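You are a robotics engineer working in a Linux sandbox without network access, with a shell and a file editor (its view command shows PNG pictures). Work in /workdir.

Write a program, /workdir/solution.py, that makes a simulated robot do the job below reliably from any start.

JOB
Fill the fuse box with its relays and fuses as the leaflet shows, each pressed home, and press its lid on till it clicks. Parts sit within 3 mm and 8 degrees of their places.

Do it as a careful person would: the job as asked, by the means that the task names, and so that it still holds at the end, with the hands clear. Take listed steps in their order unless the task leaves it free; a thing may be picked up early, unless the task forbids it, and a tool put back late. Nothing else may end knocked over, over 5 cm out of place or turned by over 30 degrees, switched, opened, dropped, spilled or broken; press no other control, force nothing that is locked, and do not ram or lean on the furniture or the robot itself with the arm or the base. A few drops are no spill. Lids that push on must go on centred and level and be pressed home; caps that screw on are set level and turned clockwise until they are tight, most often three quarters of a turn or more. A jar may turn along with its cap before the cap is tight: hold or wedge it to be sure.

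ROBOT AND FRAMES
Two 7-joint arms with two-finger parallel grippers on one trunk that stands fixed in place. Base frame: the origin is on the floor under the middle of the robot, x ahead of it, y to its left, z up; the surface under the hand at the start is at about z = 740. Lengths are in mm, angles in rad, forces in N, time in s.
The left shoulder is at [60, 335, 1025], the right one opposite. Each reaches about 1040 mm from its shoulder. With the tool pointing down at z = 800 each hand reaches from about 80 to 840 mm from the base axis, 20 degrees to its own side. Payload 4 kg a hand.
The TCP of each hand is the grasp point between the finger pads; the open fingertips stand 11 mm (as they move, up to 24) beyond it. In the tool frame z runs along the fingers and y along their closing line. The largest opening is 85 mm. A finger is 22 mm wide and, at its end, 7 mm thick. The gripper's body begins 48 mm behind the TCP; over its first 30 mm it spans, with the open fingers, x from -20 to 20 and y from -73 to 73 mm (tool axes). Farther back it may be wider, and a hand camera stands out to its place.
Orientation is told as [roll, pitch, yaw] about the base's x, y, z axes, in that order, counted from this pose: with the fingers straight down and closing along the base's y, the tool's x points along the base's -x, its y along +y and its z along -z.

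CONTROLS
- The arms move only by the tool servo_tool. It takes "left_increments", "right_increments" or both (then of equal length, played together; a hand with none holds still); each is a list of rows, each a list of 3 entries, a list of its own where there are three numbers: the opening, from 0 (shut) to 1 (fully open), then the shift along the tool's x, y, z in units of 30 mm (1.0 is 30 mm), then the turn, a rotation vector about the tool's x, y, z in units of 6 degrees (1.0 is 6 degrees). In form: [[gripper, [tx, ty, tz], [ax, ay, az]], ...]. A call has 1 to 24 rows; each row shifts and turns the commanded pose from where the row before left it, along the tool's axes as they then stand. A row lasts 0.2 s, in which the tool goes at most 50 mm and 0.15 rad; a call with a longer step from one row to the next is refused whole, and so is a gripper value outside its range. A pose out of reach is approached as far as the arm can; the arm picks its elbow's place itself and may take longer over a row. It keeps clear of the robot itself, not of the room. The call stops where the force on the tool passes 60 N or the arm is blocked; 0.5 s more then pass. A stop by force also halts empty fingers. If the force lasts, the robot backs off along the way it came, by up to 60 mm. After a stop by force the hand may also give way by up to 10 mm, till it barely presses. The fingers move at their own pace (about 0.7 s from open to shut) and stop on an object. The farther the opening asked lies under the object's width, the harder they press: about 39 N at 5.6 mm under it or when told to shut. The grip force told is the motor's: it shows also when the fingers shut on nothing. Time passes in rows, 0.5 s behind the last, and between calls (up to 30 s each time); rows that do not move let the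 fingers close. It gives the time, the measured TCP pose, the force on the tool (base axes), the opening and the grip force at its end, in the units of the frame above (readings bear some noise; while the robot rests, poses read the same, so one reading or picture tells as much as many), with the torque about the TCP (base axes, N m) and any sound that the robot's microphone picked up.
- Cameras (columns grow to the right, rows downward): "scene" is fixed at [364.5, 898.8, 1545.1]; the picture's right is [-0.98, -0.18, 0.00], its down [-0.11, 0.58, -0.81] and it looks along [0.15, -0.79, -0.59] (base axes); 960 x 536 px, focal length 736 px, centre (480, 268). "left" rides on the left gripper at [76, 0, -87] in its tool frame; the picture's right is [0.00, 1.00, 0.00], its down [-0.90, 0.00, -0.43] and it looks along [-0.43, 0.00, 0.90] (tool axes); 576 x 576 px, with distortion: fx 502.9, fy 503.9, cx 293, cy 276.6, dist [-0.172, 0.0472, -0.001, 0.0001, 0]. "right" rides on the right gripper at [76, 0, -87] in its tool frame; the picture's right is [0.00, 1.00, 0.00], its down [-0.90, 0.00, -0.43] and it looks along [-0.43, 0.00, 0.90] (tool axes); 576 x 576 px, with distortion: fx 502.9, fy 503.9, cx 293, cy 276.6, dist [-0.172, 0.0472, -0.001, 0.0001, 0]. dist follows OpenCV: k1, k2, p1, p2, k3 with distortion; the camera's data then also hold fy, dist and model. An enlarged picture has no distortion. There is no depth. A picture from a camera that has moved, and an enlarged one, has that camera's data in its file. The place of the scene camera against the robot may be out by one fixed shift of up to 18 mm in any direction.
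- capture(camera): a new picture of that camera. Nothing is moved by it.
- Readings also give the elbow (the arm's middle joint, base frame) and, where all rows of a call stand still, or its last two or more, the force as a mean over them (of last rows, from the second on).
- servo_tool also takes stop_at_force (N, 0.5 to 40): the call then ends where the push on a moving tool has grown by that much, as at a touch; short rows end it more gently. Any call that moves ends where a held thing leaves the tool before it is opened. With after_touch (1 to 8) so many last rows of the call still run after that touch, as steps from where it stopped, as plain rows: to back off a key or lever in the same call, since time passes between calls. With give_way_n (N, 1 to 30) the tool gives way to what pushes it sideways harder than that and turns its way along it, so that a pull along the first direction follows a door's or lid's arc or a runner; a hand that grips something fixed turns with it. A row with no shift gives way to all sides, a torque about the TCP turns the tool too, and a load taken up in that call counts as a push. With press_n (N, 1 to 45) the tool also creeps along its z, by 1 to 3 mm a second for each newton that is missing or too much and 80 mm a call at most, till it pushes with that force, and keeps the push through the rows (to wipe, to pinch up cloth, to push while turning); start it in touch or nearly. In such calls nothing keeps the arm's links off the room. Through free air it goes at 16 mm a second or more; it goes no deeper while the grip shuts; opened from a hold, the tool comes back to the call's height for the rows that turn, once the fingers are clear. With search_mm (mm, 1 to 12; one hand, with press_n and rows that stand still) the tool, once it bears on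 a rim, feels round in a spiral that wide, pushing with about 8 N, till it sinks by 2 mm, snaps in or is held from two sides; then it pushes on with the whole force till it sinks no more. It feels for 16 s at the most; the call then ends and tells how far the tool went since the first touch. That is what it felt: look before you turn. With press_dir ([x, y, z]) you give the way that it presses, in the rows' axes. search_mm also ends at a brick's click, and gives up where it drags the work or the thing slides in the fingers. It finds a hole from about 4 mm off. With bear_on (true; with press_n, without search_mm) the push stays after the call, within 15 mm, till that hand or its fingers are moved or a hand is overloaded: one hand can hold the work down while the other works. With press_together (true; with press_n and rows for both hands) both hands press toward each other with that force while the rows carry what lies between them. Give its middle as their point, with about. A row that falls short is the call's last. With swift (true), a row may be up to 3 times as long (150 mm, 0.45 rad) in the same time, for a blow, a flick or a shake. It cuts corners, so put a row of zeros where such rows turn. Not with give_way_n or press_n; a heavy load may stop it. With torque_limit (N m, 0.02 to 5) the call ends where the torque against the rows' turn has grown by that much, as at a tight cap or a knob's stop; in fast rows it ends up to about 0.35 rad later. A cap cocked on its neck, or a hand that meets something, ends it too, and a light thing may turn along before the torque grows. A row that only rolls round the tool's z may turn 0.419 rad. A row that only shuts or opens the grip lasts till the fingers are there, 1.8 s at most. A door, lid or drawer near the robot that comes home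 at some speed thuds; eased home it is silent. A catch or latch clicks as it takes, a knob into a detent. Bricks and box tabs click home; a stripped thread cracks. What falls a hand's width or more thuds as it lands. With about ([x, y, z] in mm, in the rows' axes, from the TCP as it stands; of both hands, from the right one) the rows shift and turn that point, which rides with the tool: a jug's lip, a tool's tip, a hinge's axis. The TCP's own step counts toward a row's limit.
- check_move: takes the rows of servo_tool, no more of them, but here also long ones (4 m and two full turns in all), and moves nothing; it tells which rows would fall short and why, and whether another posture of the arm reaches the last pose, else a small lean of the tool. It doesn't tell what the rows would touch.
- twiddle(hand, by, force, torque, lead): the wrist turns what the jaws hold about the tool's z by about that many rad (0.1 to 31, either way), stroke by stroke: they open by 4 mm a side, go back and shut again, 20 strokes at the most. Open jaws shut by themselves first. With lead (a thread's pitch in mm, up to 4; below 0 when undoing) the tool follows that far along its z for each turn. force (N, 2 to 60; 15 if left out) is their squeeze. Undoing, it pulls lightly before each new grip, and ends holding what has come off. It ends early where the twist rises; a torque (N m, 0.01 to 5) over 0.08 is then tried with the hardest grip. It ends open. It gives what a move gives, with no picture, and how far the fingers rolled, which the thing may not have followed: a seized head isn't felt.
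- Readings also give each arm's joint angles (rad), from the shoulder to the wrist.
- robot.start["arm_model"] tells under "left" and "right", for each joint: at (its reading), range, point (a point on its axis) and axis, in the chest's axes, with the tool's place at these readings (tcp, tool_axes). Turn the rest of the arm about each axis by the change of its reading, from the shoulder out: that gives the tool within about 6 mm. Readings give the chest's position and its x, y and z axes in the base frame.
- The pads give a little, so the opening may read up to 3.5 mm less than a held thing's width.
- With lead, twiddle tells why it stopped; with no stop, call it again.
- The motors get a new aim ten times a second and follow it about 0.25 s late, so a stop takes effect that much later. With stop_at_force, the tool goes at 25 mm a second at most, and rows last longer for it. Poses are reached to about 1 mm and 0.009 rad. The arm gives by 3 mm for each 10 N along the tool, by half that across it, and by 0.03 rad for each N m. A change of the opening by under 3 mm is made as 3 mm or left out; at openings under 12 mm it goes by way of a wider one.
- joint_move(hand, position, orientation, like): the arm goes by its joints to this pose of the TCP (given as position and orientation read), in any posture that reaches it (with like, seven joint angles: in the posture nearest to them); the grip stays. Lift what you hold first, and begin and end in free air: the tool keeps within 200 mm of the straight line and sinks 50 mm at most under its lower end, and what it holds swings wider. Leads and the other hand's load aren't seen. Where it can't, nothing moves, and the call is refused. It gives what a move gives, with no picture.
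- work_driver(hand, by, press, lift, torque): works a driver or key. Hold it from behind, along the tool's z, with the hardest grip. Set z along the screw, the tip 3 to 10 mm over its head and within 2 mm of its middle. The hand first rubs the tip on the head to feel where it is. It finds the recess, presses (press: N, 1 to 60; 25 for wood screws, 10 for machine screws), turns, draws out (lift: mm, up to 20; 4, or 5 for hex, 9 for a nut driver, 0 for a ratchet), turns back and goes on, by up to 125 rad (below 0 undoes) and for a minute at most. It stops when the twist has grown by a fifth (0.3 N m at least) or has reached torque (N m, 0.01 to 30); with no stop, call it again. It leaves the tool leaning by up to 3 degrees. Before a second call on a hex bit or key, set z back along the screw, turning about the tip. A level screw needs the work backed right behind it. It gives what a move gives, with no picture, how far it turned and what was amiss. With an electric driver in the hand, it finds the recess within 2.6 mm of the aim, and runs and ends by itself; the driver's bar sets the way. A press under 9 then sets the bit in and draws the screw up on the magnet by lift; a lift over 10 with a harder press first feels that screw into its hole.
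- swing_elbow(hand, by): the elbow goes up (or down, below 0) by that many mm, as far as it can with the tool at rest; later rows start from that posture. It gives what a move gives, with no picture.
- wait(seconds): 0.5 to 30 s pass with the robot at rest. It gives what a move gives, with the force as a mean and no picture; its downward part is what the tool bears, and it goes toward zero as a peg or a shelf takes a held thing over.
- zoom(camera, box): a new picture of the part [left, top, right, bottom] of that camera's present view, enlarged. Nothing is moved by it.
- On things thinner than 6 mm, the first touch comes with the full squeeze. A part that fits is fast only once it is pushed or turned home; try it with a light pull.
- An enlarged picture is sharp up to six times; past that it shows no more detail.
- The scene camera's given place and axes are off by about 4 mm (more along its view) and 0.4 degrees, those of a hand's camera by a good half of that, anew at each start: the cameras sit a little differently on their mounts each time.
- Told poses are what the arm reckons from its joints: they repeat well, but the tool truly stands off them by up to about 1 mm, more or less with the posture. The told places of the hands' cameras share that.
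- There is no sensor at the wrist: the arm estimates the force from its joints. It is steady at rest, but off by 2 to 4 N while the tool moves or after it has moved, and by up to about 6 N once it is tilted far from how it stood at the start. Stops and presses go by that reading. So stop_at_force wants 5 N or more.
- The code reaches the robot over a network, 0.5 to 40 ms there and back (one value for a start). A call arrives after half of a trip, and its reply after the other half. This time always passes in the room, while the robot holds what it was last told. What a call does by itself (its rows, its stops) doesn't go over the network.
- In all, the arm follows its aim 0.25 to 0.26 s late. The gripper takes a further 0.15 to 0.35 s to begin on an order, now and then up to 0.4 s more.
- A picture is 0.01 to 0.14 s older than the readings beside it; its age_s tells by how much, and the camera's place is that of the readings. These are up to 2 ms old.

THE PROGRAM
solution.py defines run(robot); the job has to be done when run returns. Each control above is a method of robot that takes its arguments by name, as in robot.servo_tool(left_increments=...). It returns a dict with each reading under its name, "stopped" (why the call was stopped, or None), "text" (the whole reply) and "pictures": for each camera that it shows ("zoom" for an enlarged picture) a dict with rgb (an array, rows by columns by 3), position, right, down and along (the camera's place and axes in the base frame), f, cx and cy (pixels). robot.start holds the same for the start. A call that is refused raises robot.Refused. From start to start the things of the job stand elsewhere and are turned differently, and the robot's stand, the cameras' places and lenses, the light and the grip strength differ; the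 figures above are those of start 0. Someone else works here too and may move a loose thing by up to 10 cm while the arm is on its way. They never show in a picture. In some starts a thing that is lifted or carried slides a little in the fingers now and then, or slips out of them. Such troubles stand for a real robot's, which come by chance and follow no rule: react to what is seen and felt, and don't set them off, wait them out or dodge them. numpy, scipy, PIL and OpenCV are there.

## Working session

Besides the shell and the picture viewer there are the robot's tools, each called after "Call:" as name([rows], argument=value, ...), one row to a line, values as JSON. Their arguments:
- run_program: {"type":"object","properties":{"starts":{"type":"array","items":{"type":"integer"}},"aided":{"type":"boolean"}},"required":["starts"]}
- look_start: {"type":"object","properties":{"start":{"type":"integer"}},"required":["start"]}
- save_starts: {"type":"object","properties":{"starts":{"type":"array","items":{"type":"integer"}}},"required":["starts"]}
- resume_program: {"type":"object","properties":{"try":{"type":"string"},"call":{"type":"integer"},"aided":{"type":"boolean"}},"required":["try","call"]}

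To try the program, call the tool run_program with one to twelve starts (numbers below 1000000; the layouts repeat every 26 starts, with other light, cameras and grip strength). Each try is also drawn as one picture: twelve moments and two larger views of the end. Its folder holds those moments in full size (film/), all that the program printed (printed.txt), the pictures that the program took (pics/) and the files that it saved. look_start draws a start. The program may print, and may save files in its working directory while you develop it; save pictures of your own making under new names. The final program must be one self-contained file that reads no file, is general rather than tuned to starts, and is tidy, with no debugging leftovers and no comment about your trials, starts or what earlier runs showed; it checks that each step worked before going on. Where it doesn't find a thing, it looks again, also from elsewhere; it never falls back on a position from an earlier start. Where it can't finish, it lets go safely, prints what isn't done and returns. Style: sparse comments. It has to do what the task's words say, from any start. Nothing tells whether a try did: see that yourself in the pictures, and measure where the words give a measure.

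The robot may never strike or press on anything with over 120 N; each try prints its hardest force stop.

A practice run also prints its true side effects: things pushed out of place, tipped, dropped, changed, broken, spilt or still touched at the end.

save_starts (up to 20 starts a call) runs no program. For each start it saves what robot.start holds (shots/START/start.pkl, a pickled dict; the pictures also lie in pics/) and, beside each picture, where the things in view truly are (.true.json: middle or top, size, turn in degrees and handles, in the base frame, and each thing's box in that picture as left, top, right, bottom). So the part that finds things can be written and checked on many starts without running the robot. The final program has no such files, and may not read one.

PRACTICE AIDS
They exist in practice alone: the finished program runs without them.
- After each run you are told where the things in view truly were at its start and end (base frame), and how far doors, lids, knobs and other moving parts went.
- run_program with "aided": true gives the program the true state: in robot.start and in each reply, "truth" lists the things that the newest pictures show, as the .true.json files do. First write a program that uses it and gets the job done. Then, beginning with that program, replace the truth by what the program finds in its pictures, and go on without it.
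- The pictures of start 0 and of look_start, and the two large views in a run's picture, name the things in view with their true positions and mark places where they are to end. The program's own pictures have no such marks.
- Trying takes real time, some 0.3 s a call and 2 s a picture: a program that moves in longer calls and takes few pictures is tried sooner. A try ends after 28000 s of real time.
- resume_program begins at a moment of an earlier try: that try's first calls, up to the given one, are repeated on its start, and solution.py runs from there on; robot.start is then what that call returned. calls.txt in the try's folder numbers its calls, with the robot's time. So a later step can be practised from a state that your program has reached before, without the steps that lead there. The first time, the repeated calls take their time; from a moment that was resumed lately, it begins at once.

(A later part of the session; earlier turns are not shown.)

```bash
cd /workdir; cat src/e_parts.py
```

```text
# ---------------------------------------------------------------- the parts

@dataclass(eq=False)
class Kind:
    """A part's frame lies in the middle of its body and is turned like the kit's once it is seated."""
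    name: str
    half: np.ndarray
    pin_length: float = 0.0
    pins: tuple = ()
    sunk: float = 0.0
    mark: tuple = ()
    trim: str = "metal"

    @cached_property
    def blocks(self):
        ends = np.array([np.array([x, y, 0]) + side * way * width / 2 for x, y, way, width in self.pins for side in (-1, 1)])
        body = Block(Pose([0, 0, 0]), self.half)
        if not self.pins:
            return [body, LID_HANDLE]
        low, high = ends.min(0) - 0.4, ends.max(0) + 0.4
        return [body, block((low[0], high[0]), (low[1], high[1]), (-self.half[2] - self.pin_length, -self.half[2]))]

    @cached_property
    def skin(self):
        """Points all over the body and the pins."""
        grid = np.stack(np.meshgrid(*[np.linspace(-1, 1, int(20 * h / self.radius) + 3) for h in self.half]), -1).reshape(-1, 3)
        pins = [np.array([x, y, -self.half[2] - t * self.pin_length]) + way * s * width
                for x, y, way, width in self.pins for t in (0.3, 0.6, 1) for s in (-0.45, 0, 0.45)]
        return np.vstack([grid[np.abs(grid).max(1) == 1] * self.half] + pins)

    @cached_property
    def hull(self):
        """27 points of the body, then the corners of the pins or the handle."""
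        return np.vstack([np.array(list(itertools.product((-1, 0, 1), repeat=3))) * self.half, self.blocks[-1].corners()])

    @cached_property
    def likenesses(self):
        """The turns that leave the body looking much the same."""
        turns = Rotation.create_group("O").as_matrix().round()
        return turns[np.abs(np.abs(turns) @ self.half - self.half).max(1) < 1.6]

    @property
    def radius(self):
        return np.linalg.norm(self.half)


CUBE = Kind("cube relay", np.array([14, 14, 12.5]), 11, ((8, 0, Y, 6.3), (0, 8.4, X, 6.3), (0, -8.4, X, 6.3), (-8, 0, X, 6.3)),
            mark=(-11.2, 0, 2.7, 23))
SLIM = Kind("slim relay", np.array([11.5, 7.5, 12.5]), 11,
            ((7.15, 4.15, X, 4.8), (7.15, -4.15, X, 4.8), (1.2, 0, Y, 6.3), (-6.5, 0, X, 6.3)), mark=(-8.7, 0, 2.7, 10.4))
LARGE = Kind("large fuse", np.array([4.5, 14.5, 10.8]), 12.7, ((0, 8.1, Y, 8), (0, -8.1, Y, 8)), sunk=4.6)
SMALL = Kind("small fuse", np.array([9.55, 2.55, 6.15]), 6.5, ((4.7, 0, X, 5.2), (-4.7, 0, X, 5.2)), sunk=2.9)
LID = Kind("lid", np.array([68.5, 98.5, 20.5]), sunk=10, mark=(-37.5, 0, 20, 70.5), trim="yellow")
LID_HANDLE = block((-9, 9), (-28, 28), (20.5, 34.5))

# The leaflet's steps: kind, colour and place on the fuse box.
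STEPS = [[(CUBE, colour, 43.2, y) for colour, y in zip(("black", "dark green", "black", "grey"), (66, 22, -22, -66))],
         [(SLIM, "blue", 0.2, 76), (SLIM, "brown", 0.2, -76)],
         [(LARGE, "orange", 0.2, 40), (LARGE, "red", 0.2, 0), (LARGE, "green", 0.2, -40)],
         [(SMALL, colour, -38.8, y) for colour, y in
          zip(("red", "blue", "yellow", "white", "red", "purple", "blue"), range(75, -76, -25))]]


@dataclass(eq=False)
class Part:
    kind: Kind
    colour: str
    place: tuple = (0, 0)
    pose: Pose = None
    match: float = 0.0
    lead: float = 0.0
    lost: bool = False
    seated: bool = False

    def blocks(self, pose=None):
        return [b.at(pose or self.pose) for b in self.kind.blocks]

    def __str__(self):
        return f"{self.colour} {self.kind.name}"


# ---------------------------------------------------------------- colours

# Colour (the table's green is 1), the usual spread of its shading, the share in deep shade and the share in glare.
PAINTS = {"black": ((0.34, 0.34, 0.35), 0.25, 0.4, 0.05), "grey": ((0.95, 0.97, 1.0), 0.13, 0.5, 0.05),
          "dark green": ((0.31, 0.71, 0.47), 0.15, 0.5, 0.2), "green": ((0.31, 1.04, 0.5), 0.15, 0.4, 0.3),
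          "blue": ((0.35, 0.67, 1.22), 0.15, 0.4, 0.3), "brown": ((0.77, 0.52, 0.37), 0.15, 0.4, 0.2),
          "orange": ((1.45, 0.8, 0.22), 0.15, 0.4, 0.3), "red": ((1.3, 0.33, 0.3), 0.15, 0.4, 0.3),
          "yellow": ((1.44, 1.23, 0.24), 0.15, 0.4, 0.3), "purple": ((0.9, 0.5, 1.15), 0.15, 0.4, 0.3),
          "white": ((1.46, 1.44, 1.39), 0.13, 0.3, 0.2), "metal": ((1.42, 1.39, 1.35), 0.3, 0.5, 0.1),
          "table": ((0.83, 1.0, 0.895), 0.13, 0.2, 0.0), "board": ((0.36, 0.58, 0.86), 0.18, 0.3, 0.03),
          "holder": ((1.33, 1.33, 1.33), 0.14, 0.1, 0.0), "plain": ((1.1, 1.1, 1.11), 0.3, 0.6, 0.0),
          "shade": ((0.55, 0.57, 0.6), 0.3, 0.4, 0.0)}
PAINT_NAMES = list(PAINTS) + ["any"]
GRID = (140, 140, 36)


def colour_cells(rgb):
    r, g, b = np.moveaxis(rgb, -1, 0)
    index = [(r - g + 1.2) / 0.02, ((r + g) / 2 - b + 1.2) / 0.02, (r + g + b) / 0.18]
    return np.ravel_multi_index([i.astype(np.int32) for i in index], GRID, mode="clip").astype(np.int32)


@cache
def palette():
    """For each paint, how likely each colour cell is."""
    rng, count, table = np.random.default_rng(0), 200_000, np.zeros((len(PAINT_NAMES), np.prod(GRID)), np.float32)
    for row, (colour, spread, shaded, glaring) in zip(table, PAINTS.values()):
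        shade = np.where(rng.random(count) < shaded, rng.uniform(0.3, 1, count), np.abs(rng.normal(1, spread, count)))
        glare = rng.exponential(0.025, count) * glaring + (rng.random(count) < glaring) * rng.exponential(0.7, count) ** 2
        lit = (np.outer(shade, colour) * rng.normal(1, 0.017 if spread < 0.3 else 0.03, (count, 3))) ** 2.2 + glare[:, None]
        seen = np.minimum(lit ** (1 / 2.2), rng.uniform(1.4, 2.1, (count, 1))) + rng.normal(0, 0.012, (count, 3))
        counts = np.bincount(colour_cells(seen), minlength=np.prod(GRID)).reshape(GRID).astype(np.float32)
        row += (0.95 * ndimage.gaussian_filter(counts, 0.7) + 0.05 * ndimage.gaussian_filter(counts, 2.5)).ravel() / count
    table[-1] = table[:-1].mean(0)
    return table


class Reading:
    """A picture set against the known scenery: what each pixel should show, and how likely its colour is there."""

    def __init__(self, view, scenery):
        self.view, self.level = view, 1.0
        names = np.full((view.size, view.size), PAINT_NAMES.index("any"), np.uint8)
        self.depth = np.full(names.shape, 5000, np.float32)
        for shape, paint in scenery:
            window, rays = view.window(shape)
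            depth = shape.hit(view.camera.p, rays)
            nearer = depth < self.depth[window]
            names[window][nearer], self.depth[window][nearer] = PAINT_NAMES.index(paint), depth[nearer]
        rgb = self.colours()
        plain = {paint: rgb[::4, ::4][((names == PAINT_NAMES.index(paint)) & (view.open > 0))[::4, ::4]]
                 for paint in ("table", "board", "holder")}
        levels = np.concatenate([pixels.sum(-1) / sum(PAINTS[paint][0]) for paint, pixels in plain.items()])
        self.level = float(np.percentile(levels, 60) if len(levels) > 1500 else 1.1 * np.mean(rgb))
        self.table, self.cells = plain["table"] / self.level, colour_cells(rgb / self.level)
        slack = int(np.clip(1.1 * view.f / np.median(self.depth), 1, 12))
        self.usual = np.max([palette()[np.roll(names, shift, (0, 1)), self.cells]
                             for shift in ((0, 0), (slack, slack), (slack, -slack), (-slack, slack), (-slack, -slack))], 0)

    def colours(self, window=np.s_[:, :]):
        rgb = cv2.GaussianBlur(self.view.rgb[window].astype(np.float32), (0, 0), 0.7)
        return rgb / self.level / (1 + (self.view.arm.cast - 1) * np.clip((255 - rgb.min(-1, keepdims=True)) / 50, 0, 1))

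    def favour(self, paint, against=None, window=np.s_[:, :]):
        """From -1 to 1: how much better the paint explains each pixel than the scenery does."""
        cells = self.cells[window]
        usual = self.usual[window] if against is None else palette()[PAINT_NAMES.index(against), cells]
        own = palette()[PAINT_NAMES.index(paint), cells] + 2e-7
        usual = np.minimum(usual, 1.5e-3) if paint in ("white", "grey") else usual
        odds = own / (usual + 0.3 * palette()[-1, cells] + 2e-7)
        return np.tanh(np.log(odds) / 2.5) * self.view.open[window]


# ---------------------------------------------------------------- finding a part's pose

@cache
def body_samples(kind):
    """Points on the three faces and nine edges that show from the side of +x, +y and +z."""
    nodes, shares = np.polynomial.legendre.leggauss(4)
    faces, edges = [], []
    for i, j, k in ((0, 1, 2), (1, 2, 0), (2, 0, 1)):
        u, v, w = np.eye(3)[[i, j, k]]
        faces += [[*kind.half * (u + a * v + b * w), i, p * q * kind.half[j] * kind.half[k]]
                  for (a, p), (b, q) in itertools.product(zip(nodes, shares), repeat=2)]
        edges += [[*(kind.half - 0.2) * (t * u + a * v + b * w), i, kind.half[i] / 3 * (0.6 if a == b else 1)]
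                  for a, b in ((1, 1), (1, -1), (-1, 1)) for t in np.linspace(-0.8, 0.8, 6)]
    return np.array(faces, np.float32), np.array(edges, np.float32)


@cache
def trim_samples(kind):
    """Points on the faces and edges of the pins and of the mark on the head."""
    faces, edges, length = [], [], kind.pin_length
    for x, y, way, width in kind.pins:
        root, axis = np.array([x, y, -kind.half[2]]), int(way[1])
        for t in (0.2, 0.5, 0.75):
            faces += [[*root + way * s * width - Z * t * length, 1 - axis, width * length / 6] for s in (-0.25, 0.25)]
            edges += [[*root + way * s * width - Z * t * length, 2, length / 4] for s in (-0.5, 0.5)]
        edges.append([*root - Z * length, axis, width / 2])
    if kind.mark:
        x, _, depth, width = kind.mark
        for y in np.linspace(-0.4, 0.4, 5) * width:
            faces.append([x, y, kind.half[2] + 0.05, 2, 0.6 * depth * width])
            edges += [[x + s * depth, y, kind.half[2] + 0.05, 1, width / 5] for s in (-0.5, 0.5)]
    return np.array(faces, np.float32), np.array(edges, np.float32)


def edge_field(rgb, blur):
    """Thin edges, each given as twice the angle that it runs at."""
    tones = cv2.GaussianBlur(np.sqrt(rgb + 0.1), (0, 0), 0.9) * 300
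    dx, dy = (cv2.Sobel(tones, cv2.CV_32F, *order) for order in ((1, 0), (0, 1)))
    strength = np.sqrt(np.sum(dx ** 2 + dy ** 2, -1))
    grain = np.median(strength) + 4
    thin = cv2.Canny(dx.astype(np.int16), dy.astype(np.int16), grain, 1.5 * grain, L2gradient=True) > 0
    field = np.dstack([np.sum(dy ** 2 - dx ** 2, -1), -2 * np.sum(dx * dy, -1)])
    field *= (thin / (strength ** 2 + (4 * grain) ** 2))[..., None]
    return cv2.GaussianBlur(field, (0, 0), blur) * 2.5 * blur


class Evidence:
    """Patches of several pictures about one place, to judge poses of a part by."""

    def __init__(self, readings, part, place, sharpness, others=()):
        self.kind = kind = part.kind
        reach = kind.radius * 1.25 + kind.pin_length + 6
        size = int(2 * reach * sharpness)
        self.fills, self.lines = (np.zeros((len(readings) * size, size, n), np.float32) for n in (4, 3))
        self.matrices, self.eyes = [], []
        for reading in readings:
            view = reading.view
            zoom = sharpness / view.scale(place)
            warp = np.c_[zoom * np.eye(2), size / 2 - zoom * view.project(place)]
            window = view.window(Block(Pose(place, view.camera.R), np.array([reach + 2, reach + 2, 0])))[0]
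            if view.open[window].size == 0 or not view.shows(place + CORNERS * kind.half.min()).any():
                continue
            local = warp + np.c_[np.zeros((2, 2)), zoom * np.array([window[1].start, window[0].start])]

            def cut(image, how=cv2.INTER_LINEAR, border=cv2.BORDER_CONSTANT):
                image = cv2.GaussianBlur(image, (0, 0), 0.4 / zoom) if zoom < 0.7 and how != cv2.INTER_NEAREST else image
                return cv2.warpAffine(image, local, (size, size), flags=how, borderMode=border)

            depth, taken = reading.depth.copy(), np.zeros(reading.depth.shape, bool)
            for shape in others:
                area, rays = view.window(shape)
                hit = shape.hit(view.camera.p, rays)
                taken[area] |= np.isfinite(hit)
                depth[area] = np.minimum(depth[area], hit)
            maps = [reading.favour(part.colour, None, window), reading.favour(kind.trim, None, window),
                    reading.favour(kind.trim, part.colour, window)]
            maps = cut(np.dstack([np.where(taken[window], np.minimum(m, 0), m) for m in maps]))
            free = cut(view.open[window].astype(np.float32), cv2.INTER_NEAREST)
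            edges = edge_field(cut(reading.colours(window), cv2.INTER_CUBIC, cv2.BORDER_REPLICATE).clip(0), 1.7) * free[..., None]
            depth = cut(depth[window], cv2.INTER_NEAREST) * free
            for atlas, layer in ((self.fills, cv2.GaussianBlur(maps, (0, 0), 1.5)), (self.lines, edges)):
                atlas[len(self.eyes) * size:][1:size - 1, 1:-1] = np.dstack([layer, depth])[1:-1, 1:-1]
            lens = np.r_[warp, [[0, 0, 1]]] @ np.array([[view.f, 0, view.centre[0]], [0, view.f, view.centre[1]], [0, 0, 1]])
            self.matrices.append(lens @ view.camera.R.T)
            self.eyes.append(view.camera.p)
        self.size, self.sharpness, self.count = size, sharpness, len(self.eyes)
        self.matrices, self.eyes = np.array(self.matrices), np.array(self.eyes)
        self.usual = 40 * np.prod(kind.half) ** (2 / 3) * self.count

    def look_up(self, atlas, axes, origin, eye, points):
        x, y, z = np.moveaxis((axes.reshape(-1, 3) @ points.T).reshape(*origin.shape, -1) + origin[..., None], 2, 0)
        rows = np.clip(y / z, 0, self.size - 1) + np.arange(self.count, dtype=np.float32)[:, None] * self.size
        values = cv2.remap(atlas, (x / z).reshape(len(x), -1), rows.reshape(len(x), -1), cv2.INTER_LINEAR).reshape(*x.shape, -1)
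        far = np.linalg.norm(eye, axis=-1, keepdims=True)
        return values, values[..., -1] > far - (eye / far) @ points.T - 1.5

    def match(self, pose):
        got, most = self.tally(pose.p[None], pose.R[None], True)
        return float(got[0] / max(most[0], 0.1 * self.usual))

    def score(self, p, R, trim, penalty, bar=0.0):
        got = in_batches(lambda poses: self.tally(poses.p, poses.R, trim, bar)[0], Pose(p, R), 200)
        return got / self.usual - penalty(p, R)

    def tally(self, p, R, trim, bar=0.0):
        """Per pose: the evidence for it and the evidence that a perfect match would give."""
        half = self.kind.half.astype(np.float32)
        eye = np.einsum("nvi,nij->nvj", self.eyes - p[:, None], R).astype(np.float32)
        axes = (self.matrices @ R[:, None]).astype(np.float32)
        origin = np.einsum("vij,nvj->nvi", self.matrices, p[:, None] - self.eyes).astype(np.float32)
        du, dv = np.moveaxis((axes[:, :, :2] - (origin[..., :2] / origin[..., 2:])[..., None] * axes[:, :, 2:]), 2, 0)
        square = du ** 2 + dv ** 2 + 1e-6
        cos, sin, stretch = (du ** 2 - dv ** 2) / square, 2 * du * dv / square, np.sqrt(square) / origin[..., 2:] / self.sharpness
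        facing = np.abs(eye) / np.linalg.norm(eye, axis=-1, keepdims=True)
        per_length = 0.4 * np.sqrt(np.prod(half) ** (2 / 3) * 4)
        got, most = 0, 0
        sets = [(body_samples(self.kind), axes * np.sign(eye)[:, :, None], np.abs(eye))]
        for k, ((faces, edges), mirrored, sight_from) in enumerate(sets + ([(trim_samples(self.kind), axes, eye)] if trim else [])):
            values, clear = self.look_up(self.fills, mirrored, origin, sight_from, faces[:, :3])
            area, fill = facing[..., faces[:, 3].astype(int)] * faces[:, 4], values[..., k]
            if k:
                before, behind = self.body_along(eye, faces[:, :3])
                area, fill = area * ~before, np.where(behind, values[..., 2], fill) - 0.25
            got += np.sum(area * np.where(clear, fill, np.maximum(fill, 0)), (1, 2))
            most += np.sum(area * np.where(clear, 1, np.maximum(fill, 0)), (1, 2))
            values, clear = self.look_up(self.lines, mirrored, origin, sight_from, edges[:, :3])
            axis = edges[:, 3].astype(int)
            length = per_length * stretch[..., axis] * edges[:, 4] * clear
            if k:
                length *= 0.5 * ~self.body_along(eye, edges[:, :3])[0]
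            got += np.sum(length * (values[..., 0] * cos[..., axis] + values[..., 1] * sin[..., axis] - 0.15), (1, 2))
            most += np.sum(length * 0.6, (1, 2))
            got -= 0 if k else bar * most
        return got, most

    def body_along(self, eye, points):
        """Whether the body lies before and whether it lies behind each point, as seen from the eye."""
        inverse = 1 / (eye[:, :, None] + 1e-6)
        a, b = (-self.kind.half - points) * inverse, (self.kind.half - points) * inverse
        enter, leave = np.minimum(a, b).max(-1), np.maximum(a, b).min(-1)
        return (enter < leave) & (enter > 0), (enter < leave) & (enter <= 0)


def evolve(score, p, R, schedule, rng, freedom=1):
    """Moves each of the best poses toward the best of its random neighbours, round after round."""
    shares = unit(np.log(8.5 / np.arange(1, 9))) ** 2
    for keep, shift, twist in schedule:
        if keep < len(p):
            best = np.argsort(-score(p, R))[:keep]
            p, R = p[best], R[best]
        steps = rng.normal(size=(len(p), 16, 6)) * np.repeat([shift, twist], 3) * freedom
        steps = np.concatenate([steps, -steps, 0 * steps[:, :1]], 1)
        marks = score((p[:, None] + steps[..., :3]).reshape(-1, 3),
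                      turn(steps[..., 3:].reshape(-1, 3)) @ np.repeat(R, 33, 0)).reshape(len(p), -1)
        step = shares @ np.take_along_axis(steps, np.argsort(-marks, 1)[:, :8, None], 1)
        p, R = p + step[:, :3], turn(step[:, 3:]) @ R
    order = np.argsort(-score(p, R))
    return p[order], R[order]
```

```bash
cd /workdir; cat src/f_scene.py
```

```text
# ---------------------------------------------------------------- the scene

TABLE_X, TABLE_Y = (-370, 330), (-560, 540)
LID_EDGES = outline([LID.mark], LID.half[2], 2)
TABLE = block((-900, 900), (-900, 900), (TABLE_LEVEL - 200, TABLE_LEVEL))
WALLS = [block((-900, 900), (-900, -640), (-200, 900)), block((340, 900), (-900, 900), (-200, 900))]
LEAFLET = block((0, 30), (-210, 210), (0, 297))


def slab(x, y, dx, dy, level):
    return block((x - dx / 2, x + dx / 2), (y - dy / 2, y + dy / 2), (level - 0.5, level))


class Relief:
    """The height of the kit on a grid in its frame, with all that stands up widened by a margin."""
    STEP, LOW, HIGH = 0.5, np.array([-120, -370]), np.array([130, 370])

    def __init__(self, kit, shapes, margin):
        self.kit = kit
        height = np.full(((self.HIGH - self.LOW) / self.STEP).astype(int), TABLE_LEVEL, np.float32)
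        for shape in shapes:
            corners = shape.corners()
            (i0, j0), (i1, j1) = ((corners[[0, -1], :2] - self.LOW) / self.STEP + 0.5).astype(int)
            height[i0:i1, j0:j1] = corners[-1, 2]
        disc = cv2.getStructuringElement(cv2.MORPH_ELLIPSE, (2 * round(abs(margin) / self.STEP) + 1,) * 2)
        self.height = (cv2.dilate if margin > 0 else cv2.erode)(height, disc)

    def clearance(self, points):
        local = (points - self.kit.p) @ self.kit.R
        i, j = np.moveaxis(((local[..., :2] - self.LOW) / self.STEP).astype(int), -1, 0)
        return local[..., 2] - self.height.ravel()[np.ravel_multi_index((i, j), self.height.shape, mode="clip")]


class Scene:
    def __init__(self, kit):
        self.kit, self.box = kit, kit
        self.leaflet, self.lid = None, Part(LID, "black")
        self.parts = [Part(kind, colour, (x, y)) for step in STEPS for kind, colour, x, y in step]
        self.rng = np.random.default_rng(0)
        ground = ([BOARD, *FITTINGS, *FUSE_BOX[::-1], HOLDER] + [slab(*pocket, BOARD_LEVEL) for pocket in POCKETS]
                  + [slab(*pocket, HOLDER_LEVEL - 9.5) for pocket in SMALL_POCKETS])
        self.floor, self.core, self.reach = Relief(kit, [BOARD], -1.5), Relief(kit, ground, -1.5), Relief(kit, ground, 4)

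    def seats(self, part):
        """Where the part belongs; a fuse goes in either way round."""
        return [self.box @ Pose([*part.place, part.kind.half[2] - part.kind.sunk], spin(Z, degrees))
                for degrees in ((0,) if part.kind.mark else (0, 180))]

    def scenery(self, without=None):
        fixed = [(block(TABLE_X, TABLE_Y, (TABLE_LEVEL - 1, TABLE_LEVEL)), "table"), (BOARD, "board"),
                 (BOARD_LABEL, "plain"), (HOLDER, "shade"),
                 (slab(*HOLDER.pose.p[:2], *2 * HOLDER.half[:2], HOLDER_LEVEL + 0.05), "holder")]
        fixed += [(slab(*pocket, HOLDER_LEVEL + 0.1), "shade") for pocket in POCKETS + SMALL_POCKETS]
        fixed += [(shape, "plain") for shape in FITTINGS]
        shapes = [(shape.at(self.kit), paint) for shape, paint in fixed] + [(shape.at(self.box), "black") for shape in FUSE_BOX]
        if self.leaflet:
            shapes.append((LEAFLET.at(self.leaflet), "any"))
        if self.lid.pose and without is not self.lid:
            shapes += [(shape, "black") for shape in self.lid.blocks()]
            shapes.append((slab(*LID.mark, LID.half[2] + 0.1).at(self.lid.pose), "yellow"))
        return shapes

    def read(self, views, without=None, hand=()):
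        return [Reading(view, self.scenery(without) + [(shape, "shade") for shape in hand]) for view in views]

    def others(self, part):
        shapes = [b.grown(2 if other is self.lid else 0.4)
                  for other in self.parts + [self.lid] if other.pose and other is not part for b in other.blocks()]
        return shapes + [LEAFLET.at(self.leaflet).grown(5)] if self.leaflet else shapes

    def room(self, tools, shapes, margin=0.0, without=None):
        """How far a hand stays from everything at these poses, with the things widened by a margin."""
        fixed = [b.grown([margin, margin, 0]) for b in [TABLE, BOARD, HOLDER] + FUSE_BOX + FITTINGS + WALLS]
        room = gap(fixed, shapes, self.kit.inverse() @ tools)
        if self.leaflet:
            room = np.minimum(room, gap([LEAFLET.grown(10 + margin)], shapes, self.leaflet.inverse() @ tools))
        for part in self.parts + [self.lid]:
            if part.pose and part is not without:
                near = np.linalg.norm(tools.p - part.pose.p, axis=1) < 170 + part.kind.radius
                if near.any():
                    blocks = [b.grown([margin, margin, 0] if part.seated else margin) for b in part.kind.blocks]
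                    room[near] = np.minimum(room[near], gap(blocks, shapes, part.pose.inverse() @ tools[near]))
        return room

    def explore(self, views):
        self.balance(self.read(views[::3]))
        self.find_leaflet(self.read(views))
        self.find_lid(self.read(views))
        self.locate(self.read(views), self.parts)

    def balance(self, readings):
        """Sets each camera's colour cast by the table."""
        for arm in {reading.view.arm for reading in readings}:
            table = np.vstack([reading.table for reading in readings if reading.view.arm is arm]) + 0.01
            arm.cast = arm.cast * (np.median(table / table[:, 1:2], 0) / PAINTS["table"][0]).astype(np.float32)

    def find_leaflet(self, readings):
        x, y = np.arange(100, 340, 2), np.arange(-440, 440, 2)
        points = self.kit(np.stack(np.meshgrid(x, y, TABLE_LEVEL + 1, indexing="ij"), -1)[:, :, 0])
        paper = self.votes(readings, points, lambda r: r.favour("holder"))
        foot = np.zeros((21, 231), np.float32)
        foot[:10], foot[10:, :10], foot[10:, -10:], foot[10:15, 10:-10] = -1, -1, -1, 2
        found = []
        for degrees in range(-20, 21):
            warp = cv2.getRotationMatrix2D((len(y) / 2, len(x) / 2), -degrees, 1)
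            turned = cv2.warpAffine(paper.clip(0), warp, paper.shape[::-1])
            _, likeness, _, (j, i) = cv2.minMaxLoc(cv2.matchTemplate(turned, foot, cv2.TM_CCORR))
            j, i = cv2.invertAffineTransform(warp) @ [j + 115, i + 9.5, 1]
            found.append((likeness, self.kit @ Pose([x[0] + 2 * i, y[0] + 2 * j, TABLE_LEVEL], spin(Z, degrees) @ spin(Y, 30))))
        likeness, self.leaflet = max(found, key=lambda f: f[0])
        return likeness

    @staticmethod
    def votes(readings, points, image, sights=None):
        total, count = np.float32(-0.2), np.float32(1)
        for reading, pixels in zip(readings, sights or Scene.sights(readings, points)):
            total, count = total + np.append(image(reading), 0).astype(np.float32)[pixels], count + (pixels >= 0)
        return total / count

    @staticmethod
    def sights(readings, points):
        """For each picture, the number of the pixel that shows each point, or -1."""
        def pixels_of(reading, points):
            view = reading.view
            pixels = np.ravel_multi_index(np.round(view.project(points).T[::-1]).astype(int), view.open.shape, mode="clip").T
            seen = view.open.ravel()[pixels] * reading.depth.ravel()[pixels] > np.linalg.norm(points - view.camera.p, axis=-1) - 4
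            return np.where(seen, pixels, -1).astype(np.int32)
        return [np.array([pixels_of(reading, row) for row in points]) for reading in readings]

    def likely_places(self, readings, points, sights, part):
        """The spots where most pictures show a patch of the part's size and colour."""
        others = self.others(part)

        def patches(reading):
            blur = 0.2 * part.kind.radius * reading.view.scale(points.mean((0, 1, 2)))
            favour = np.minimum(reading.favour(part.colour), 1 - reading.view.cover(others))
            return cv2.GaussianBlur(favour, (0, 0), np.clip(blur, 1, 25))

        votes = self.votes(readings, points, patches, sights)
        flat = votes.max(-1)
        peaks = np.argwhere((flat == ndimage.maximum_filter(flat, 2 * int(part.kind.radius / 5) + 1)) & (flat > -0.25))
        return [points[ij][votes[ij].argmax()] for ij in sorted(map(tuple, peaks), key=lambda ij: -flat[ij])]

    def locate(self, readings, missing, x=(-290, 240), y=(-440, 480)):
        """Seeks the missing parts in a stretch of the kit's frame, the bigger ones first."""
        levels = [-41.5, -37, -33, -28, -23, -17.5, -12, -6, 3, 12]
        points = self.kit(np.stack(np.meshgrid(np.arange(*x, 3), np.arange(*y, 3), levels, indexing="ij"), -1))
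        sights = self.sights(readings, points)
        for kind, (extra, least) in itertools.product((CUBE, SLIM, LARGE, SMALL), ((1, 0.42), (7, 0.2))):
            wanted, fits = [part for part in missing if part.kind is kind and not part.pose], []
            for colour, part in {part.colour: part for part in wanted}.items():
                count = sum(other.colour == colour for other in wanted)
                for place in self.likely_places(readings, points, sights, part)[:count + extra]:
                    fits.append((*self.fit(readings, part, place), colour))
            for pose, match, colour in sorted(fits, key=lambda fit: -fit[1]):
                part = next((part for part in wanted if part.colour == colour and not part.pose), None)
                if part and match > least and all(shape.distance(pose.p) > 1 for shape in self.others(part)):
                    part.pose, part.match = pose, match
            DEBUG(kind.name, [(c, None if p is None else p.p.round().tolist(), round(float(m), 2)) for p, m, c in fits]) if fits else 0

    def find(self, views, part, *stretch):
        if part is self.lid:
            self.find_lid(self.read(views))
        elif len(views) > 1:
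            self.locate(self.read(views), [other for other in self.parts if not other.pose], *stretch)

    def find_lid(self, readings):
        """Finds the lid as a large dark patch, then fits its body and its label."""
        x, y = np.arange(-290, 280, 4), np.arange(-560, 520, 4)
        points = self.kit(np.stack(np.meshgrid(x, y, BOARD_LEVEL + 2 * LID.half[2], indexing="ij"), -1)[:, :, 0])
        others = self.others(self.lid) + [b.at(self.kit).grown(3) for b in FUSE_BOX]
        dark = self.votes(readings, points, lambda r: np.minimum(r.favour("black"), 1 - r.view.cover(others)))
        place = points[np.unravel_index(cv2.blur(dark, (30, 30)).argmax(), dark.shape)] - Z * LID.half[2]
        evidence = Evidence(readings, self.lid, place, 1.0, others)
        if evidence.count < 2:
            return False
        R = spin(Z, self.rng.uniform(0, 360, 3000))
        score = partial(evidence.score, trim=True, penalty=lambda p, R: 0.01 * (np.abs(p[:, 2] - place[2]) + angle(R[..., 2], Z)))
        p, R = evolve(score, place + self.rng.normal(0, [20, 20, 0], (len(R), 3)), R,
                      [(keep, 5 * s, 0.04 * s) for keep, s in ((30, 1), (20, 1), (10, 0.7), (6, 0.5), (3, 0.3), (1, 0.2))], self.rng)
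        self.lid.match = evidence.match(Pose(p[0], R[0]))
        self.lid.pose = Pose(p[0], R[0]) if self.lid.match > 0.35 else None
        return self.lid.pose is not None

    def unrest(self, kind, p, R):
        """A cost for poses that sink into the ground, float over it or stand askew."""
        points = p[:, None] + kind.hull @ R.transpose(0, 2, 1)
        gaps, floor = self.core.clearance(points), self.floor.clearance(points[:, 27:]).min(1)
        askew = np.degrees(np.arccos(np.abs(R[:, 2]).max(1).clip(0, 1)))
        return (0.04 * np.clip(-gaps[:, :27].min(1) - 1, 0, 4) + 0.003 * np.clip(-gaps[:, 27:].min(1) - 1, 0, 4)
                + 0.03 * np.clip(-floor - 1, 0, 4) + 0.02 * np.clip(self.reach.clearance(points).min(1) - 1.5, 0, 4)
                + 0.004 * np.clip(gaps.min(1) - 1, 0, 4) + 0.025 * askew / (askew + 8))

    def fit(self, readings, part, place):
        """The part's pose near a place, however it lies, and how well the pictures bear it out."""
        kind, rng = part.kind, self.rng
        evidence = Evidence(readings, part, place, 24 / kind.radius ** 0.9, self.others(part))
        if evidence.count < min(3, len(readings)):
            return None, 0
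        penalty = partial(self.unrest, kind)
        flat = spin(Z, rng.uniform(0, 360, 500)) @ Rotation.create_group("O").as_matrix()[rng.integers(24, size=500)]
        R = np.vstack([flat, Rotation.random(700, rng).as_matrix()])
        p = place + rng.normal(0, 0.1 * kind.radius, (len(R), 3))
        size = kind.radius / 12
        p, R = evolve(partial(evidence.score, trim=False, penalty=penalty), p, R,
                      [(keep, size * s, 0.13 * s) for keep, s in ((40, 1.5), (30, 1.3), (20, 1), (14, 0.8), (8, 0.6), (5, 0.5), (3, 0.4))], rng)
        R = np.vstack([r @ kind.likenesses for r in R[:2]])
        p = np.repeat(p[:2], len(kind.likenesses), 0)
        p, R = evolve(partial(evidence.score, trim=True, penalty=penalty), p, R,
                      [(keep, size * s, 0.1 * s) for keep, s in ((16, 0.6), (12, 0.5), (6, 0.4), (4, 0.3), (2, 0.2), (1, 0.15))], rng)
        pose = Pose(p[0], R[0])
        return pose, evidence.match(pose) - 2 * penalty(p[:1], R[:1])[0]

    def refine(self, readings, part, guess, penalty, loose=1.0, turns=None, drops=(0,), freedom=1):
        """Sharpens a pose by close pictures. Gives the pose, the match and the lead over other ways round."""
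        kind = part.kind
        turns = kind.likenesses if turns is None else turns

        def alike(R, other):
            return (angle(R[..., 2], other[:, 2]) < 40) & ((angle(R[..., 0], other[:, 0]) < 40) | (not kind.mark))

        def cost(p, R):
            return penalty(p, R) + min(part.lead, 0.06) * ~alike(R, guess.R)

        p, R = np.repeat(guess.p - np.outer(drops, Z), len(turns), 0), np.tile(guess.R @ turns, (len(drops), 1, 1))
        size = np.sqrt(kind.radius / 12)
        for sharpness, schedule in ((24, [(32, 1.2 * loose), (24, 0.8 * loose), (16, 0.6), (12, 0.5)]),
                                    (52, [(12, 0.4), (8, 0.3), (8, 0.2), (8, 0.12), (8, 0.08)])):
            evidence = Evidence(readings, part, p[0], sharpness / kind.radius ** 0.8, self.others(part))
            if not evidence.count:
                return guess, 0, 0
            score = partial(evidence.score, trim=True, penalty=cost, bar=0.4)
            p, R = evolve(score, p, R, [(keep, size * s, 0.1 * s / size) for keep, s in schedule], self.rng, freedom)
        marks, pose = score(p, R), Pose(p[0], R[0])
        return pose, evidence.match(pose), marks[0] - np.max(marks[~alike(R, pose.R)], initial=marks[0] - 0.1)

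    def settle(self, readings, part, guess):
        """Likewise for a lying part, which is taken to lie flat unless the pictures speak against it."""
        penalty = partial(self.unrest, part.kind)
        pose, match, lead = self.refine(readings, part, guess, penalty, drops=(0, 3))
        R = levelling(pose.R) @ pose.R
        flat = Pose(pose.p - Z * (self.core.clearance(pose.p) + (part.kind.hull @ R[2]).min()), R)
        flat, flat_match, _ = self.refine(readings, part, flat, penalty, 1, np.eye(3)[None], freedom=[1, 1, 0.15, 0, 0, 1])
        costs = penalty(np.array([pose.p, flat.p]), np.array([pose.R, flat.R]))
        DEBUG("      free", round(match, 2), "flat", round(flat_match, 2), costs, "askew", degrees_between(R, pose.R).round(), "dz", round(pose.p[2] - flat.p[2], 1))
        return (flat, flat_match, lead) if flat_match - 2 * costs[1] + 0.1 > match - 2 * costs[0] else (pose, match, lead)
```

```bash
cd /workdir; cat src/g_plan.py
```

```text
# ---------------------------------------------------------------- holds and plans

HOVER = 45.0
NEVER = 1e3
DEPTHS = np.array([1.3, 2.1, 2.8, 3.6, 4.4, 5.5, 7, 8.2, 10, 12.5, 16, 20])


@dataclass(eq=False)
class Hold:
    """The tool's pose in a part's frame, the width between the pads and how big a patch they bite on."""
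    tool: Pose
    width: float
    bite: np.ndarray

    def __getitem__(self, which):
        return Hold(self.tool[which], self.width, self.bite[which])

    def opening(self, spare):
        return max(self.width + 2 * spare, 12.5)

    def hand(self, spare):
        """The room that the hand takes up while it closes from so far off."""
        pairs = zip(fingers(self.width), fingers(self.opening(spare)))
        return [block(*np.c_[c.min(0), c.max(0)]) for c in (np.vstack([a.corners(), b.corners()]) for a, b in pairs)] + HAND_BODY


def hold_of(kind, tools):
    """Holds from tool poses that all close along the same axis of the part."""
    shape = LID_HANDLE if kind is LID else kind.blocks[0]
    axis = np.abs(tools.R[0, :, 1]).argmax()
    flat = np.delete(np.arange(3), axis)
    face = np.zeros((25 * 25, 3))
    face[:, flat] = np.mgrid[-1:1:25j, -1:1:25j].reshape(2, -1).T * shape.half[flat]
    width, within_face = 2 * shape.half[axis], (shape.half - np.abs(face))[:, flat].min(1)

    def bite(tools):
        x, _, z = np.moveaxis((shape.pose(face) - tools.p[:, None]) @ tools.R, -1, 0)
        x, z = np.abs(x) - 6.5, z - tip_reach(width) + 4.5
        within_pad = 4.5 - np.hypot(x.clip(0), z.clip(0)) - np.maximum(x, z).clip(None, 0)
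        return 2 * np.minimum(within_pad, within_face).max(1).clip(0.1)
    return Hold(tools, width, in_batches(bite, tools))


def settled(kind, tool):
    """The hold once the pads lie flat on the part."""
    axis = np.eye(3)[np.abs(tool.R[:2, 1]).argmax()]
    tool = tool.turned(swing(tool.R[:, 1], axis * np.sign(axis @ tool.R[:, 1])), np.zeros(3))
    return hold_of(kind, (tool + -axis * (axis @ tool.p))[None])[0]


def holds_at(kind, axis, grips):
    """Holds from pairs of approach and place of the fingertips, each with the camera on either side."""
    shape = LID_HANDLE if kind is LID else kind.blocks[0]
    way, tip = np.array(grips * 2).transpose(1, 0, 2)
    R = frame(way, np.cross(np.eye(3)[axis], way) * np.repeat([[1], [-1]], len(grips), 0))
    return hold_of(kind, Pose(shape.pose(tip) - way * tip_reach(2 * shape.half[axis]), R))


@cache
def picking_holds(kind):
    half, result = LID_HANDLE.half if kind is LID else kind.half, []
    for axis in (0,) if kind is LID else (0, 1):
        grips = []
        for way in spin(np.eye(3)[axis], np.arange(0, 360, 15)) @ -Z:
            side = np.cross(np.eye(3)[axis], way)
            deep, wide = np.abs(way) @ half, np.abs(side) @ half
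            depths = DEPTHS[DEPTHS < 2 * deep + 1]
            shifts = [0] + [s * (11 + wide - cover) for s in (-1, 1) for cover in (4, 5.5, 7, 9, 11, 14, 18) if cover < 11 + wide]
            grips += [(way, way * (depth - deep) + side * shift) for depth in depths for shift in shifts[:1 if kind is LID else None]]
        holds = holds_at(kind, axis, grips)
        result.append(holds[holds.bite > 1])
    return result


@cache
def taking_holds(kind):
    """The few holds that a hand takes a part over with: by the head, or clear of the head from the side."""
    half, result = kind.half, []
    deep = min(0.8 * half[2], 10)
    for axis in (0, 1):
        side = np.eye(3)[1 - axis]
        grips = [(way, Z * (half[2] - depth)) for way in spin(np.eye(3)[axis], [0, -14, 14, -26, 26]) @ -Z
                 for depth in (deep, 0.78 * deep, 0.58 * deep)]
        grips += [(way, way * reach + Z * (half[2] - deep - 13)) for way in (side, -side)
                  for reach in (-min(2, 0.4 * half @ side), half @ side)]
        result.append(holds_at(kind, axis, grips))
    return result


def rough_holds(arm, part):
    """Grips on corners or pins, good enough to lift a part out of a tight spot."""
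    sideways, found = unit(np.cross(part.pose.p - arm.shoulder, Z)), {}
    for lean, yaw in itertools.product((0, 12, 24, 36), range(0, 360, 10)):
        R = part.pose.R.T @ spin(sideways, lean) @ spin(Z, yaw) @ DOWN
        if effort(arm, part.pose @ Pose([0, 0, 0], R).back(35)) >= NEVER:
            continue
        x, y, z = (part.kind.skin @ R).T
        shift, tip = (g.reshape(-1, 1) for g in np.meshgrid(np.arange(-12, 13, 2), z.min() + DEPTHS[DEPTHS < np.ptp(z) + 1]))
        inside = np.minimum(11 - np.abs(x - shift), tip - z)
        sides = np.array([-y, y])[:, None]
        ends, touching = (np.where(inside > margin, sides, -99).max(-1) for margin in (-2, 1))
        contact = (inside > 1) & (sides > touching[..., None] - 0.7)
        starts, stops = (np.array([np.where(contact, sense * u, -99).max(-1) for u in (x, z)]) for sense in (-1, 1))
        skew = np.linalg.norm(np.clip(-starts - stops[:, ::-1], 0, None).max(1), axis=0) / touching.sum(0).clip(1)
        bite = np.minimum(1.5 * np.where(contact, inside, 0).max(-1).min(0), 6)
        bite /= np.sqrt(1 + (skew / 0.25) ** 2 + ((ends - touching).sum(0) / 3) ** 2)
        for k in np.flatnonzero((bite > 1) & (touching.min(0) > 0)):
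            width = 2 * np.ceil(ends[:, k].sum() / 2)
            place = [shift[k, 0], (ends[1, k] - ends[0, k]) / 2, tip[k, 0] - tip_reach(width)]
            found.setdefault(width, []).append((R @ place, R, bite[k]))
    return [Hold(Pose(p, R), width, np.array(bite)) for width, (p, R, bite) in ((w, zip(*rows)) for w, rows in found.items())]


def crowding(room):
    return np.where(room < 0.7, NEVER, 0.35 * np.clip(3 - room, 0, None))


def effort(arm, tools):
    strain = arm.strain(tools.p, tools.R)
    return np.where(strain > 0.9, NEVER, 2 * strain ** 2)


def passing_cost(giving, taking):
    """Per pair of holds: the cost of both hands meeting on the part."""
    first, second = np.mgrid[:len(giving.bite), :len(taking.bite)].reshape(2, -1)
    relative = giving.tool[first].inverse() @ taking.tool[second]
    apart = np.degrees(np.arccos(relative.R[:, 2, 2].clip(-1, 1)))
    room = np.full(len(apart), -1.0)
    some = np.flatnonzero((apart > 55) & (apart < 140))
    room[some] = gap(giving.hand(3.5), taking.hand(3.5), relative[some])
    return (1 + crowding(room) + ((apart - 90) / 70) ** 2 + 6 / taking.bite[second] ** 2).reshape(len(giving.bite), -1)


@cache
def passing_table(kind):
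    return np.block([[passing_cost(a, b) for b in taking_holds(kind)] for a in taking_holds(kind)])


@dataclass
class Pick:
    cost: float
    arm: Arm = None
    hold: Hold = None
    spare: float = 0.0
    rough: bool = False

    def __lt__(self, other):
        return self.cost < other.cost


class Planner:
    """Weighs the ways of getting a part from where it lies to its seat; a hand-over costs about 1."""
    GRADES = ((5.5, 4, 0), (3.5, 2, 0.5), (2, 0.7, 2))
    DETOUR = 6.0

    def __init__(self, scene, arms, part):
        self.scene, self.arms, self.part = scene, arms, part
        self.takers = [] if part.kind is LID else taking_holds(part.kind)
        self.onward = {arm: np.concatenate([self.seating_cost(arm, holds) for holds in self.takers] + [[]]) for arm in arms}
        for _ in range(3 if self.takers else 0):
            for arm, other in (arms, arms[::-1]):
                self.onward[arm] = np.minimum(self.onward[arm], (passing_table(part.kind) + self.onward[other]).min(1))

    def other(self, arm):
        return self.arms[arm is self.arms[0]]

    def seating_cost(self, arm, holds):
        return np.min([self.cost_at(seat, arm, holds) for seat in self.scene.seats(self.part)], 0)

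    def best_seat(self, arm, hold):
        return np.argmin([self.cost_at(seat, arm, hold[None])[0] for seat in self.scene.seats(self.part)])

    def cost_at(self, seat, arm, holds):
        kind, tools = self.part.kind, seat @ holds.tool
        tilt = angle(tools.R[..., 2], -Z)
        off_centre = np.abs((holds.tool.inverse() @ Pose(Z * kind.half[2])).p[:, 0])
        cost = (np.maximum(effort(arm, tools), effort(arm, tools + Z * HOVER)) + (tilt / 30) ** 2 + (off_centre / 7) ** 2
                + 12 / holds.bite ** 2 + 1.5 * (kind in (LARGE, SMALL) and holds.width > 10) + NEVER * (tilt > 32))
        some = cost < NEVER
        if some.any():
            cost[some] += crowding(self.scene.room(tools[some], holds.hand(3), 0, self.part))
        return cost

    def passing_options(self, arm, holds):
        costs = np.hstack([passing_cost(holds, takers) for takers in self.takers] + [np.zeros((len(holds.bite), 0))])
        return costs + self.onward[self.other(arm)]

    def next_hold(self, arm, hold, extra=lambda tool: 0):
        """The cost of handing the part over, and the other hand's hold for it."""
        costs = self.passing_options(arm, hold[None])[0]
        takers = [holds[k] for holds in self.takers for k in range(len(holds.bite))]
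        if not takers:
            return NEVER, None
        k = np.argmin(costs + [extra(take.tool) for take in takers])
        return costs[k], takers[k]

    def picking_cost(self, arm, holds, extra, limit):
        """The holds that cost less than the limit to pick the part up with, cheapest first, and their spare openings."""
        tools = self.part.pose @ holds.tool
        tilt = angle(tools.R[..., 2], -Z)
        cost = (np.maximum(effort(arm, tools), effort(arm, tools + 30 * way_out(tools))) + 0.8 * (tilt / 45) ** 2
                + 9 / holds.bite ** 2 + NEVER * (tilt > 50) + extra(arm, tools))
        some = cost < limit
        holds, tools, grades = holds[some], tools[some], []
        for spare, margin, price in self.GRADES:
            room = np.min([self.scene.room(tools + rise * way_out(tools), holds.hand(spare), margin, self.part) for rise in (0, 12)], 0)
            grades.append(np.where(room < -0.8, NEVER, price + 0.3 * np.clip(1.2 - room, 0, None) ** 2))
        cost = cost[some] + np.min(grades, 0)
        order = np.argsort(cost)[:np.sum(cost < limit)]
        return holds[order], cost[order], np.array(self.GRADES)[np.argmin(grades, 0)[order], 0]

    def pick(self, extra=lambda arm, tools: 0, detour=DETOUR):
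        best = Pick(NEVER)
        for arm, holds in itertools.product(self.arms, picking_holds(self.part.kind)):
            holds, cost, spare = self.picking_cost(arm, holds, extra, best.cost)
            for first in range(0, len(cost), 100):
                if cost[first] < best.cost:
                    rows = np.s_[first:first + 100]
                    total = cost[rows] + np.minimum(self.seating_cost(arm, holds[rows]),
                                                    self.passing_options(arm, holds[rows]).min(1, initial=detour))
                    k = first + total.argmin()
                    best = min(best, Pick(total.min(), arm, holds[k], spare[k]))
        for arm in self.arms if best.cost > detour + 2 and self.takers else ():
            for holds in rough_holds(arm, self.part):
                holds, cost, spare = self.picking_cost(arm, holds, extra, best.cost - detour - 1)
                if len(cost):
                    best = Pick(cost[0] + detour + 1, arm, holds[0], spare[0], True)
        return best


def way_out(tools):
    """Upward, as nearly as the pads allow."""
    closing = tools.R[..., 1]
    return unit(Z - closing * closing[..., 2:])
```

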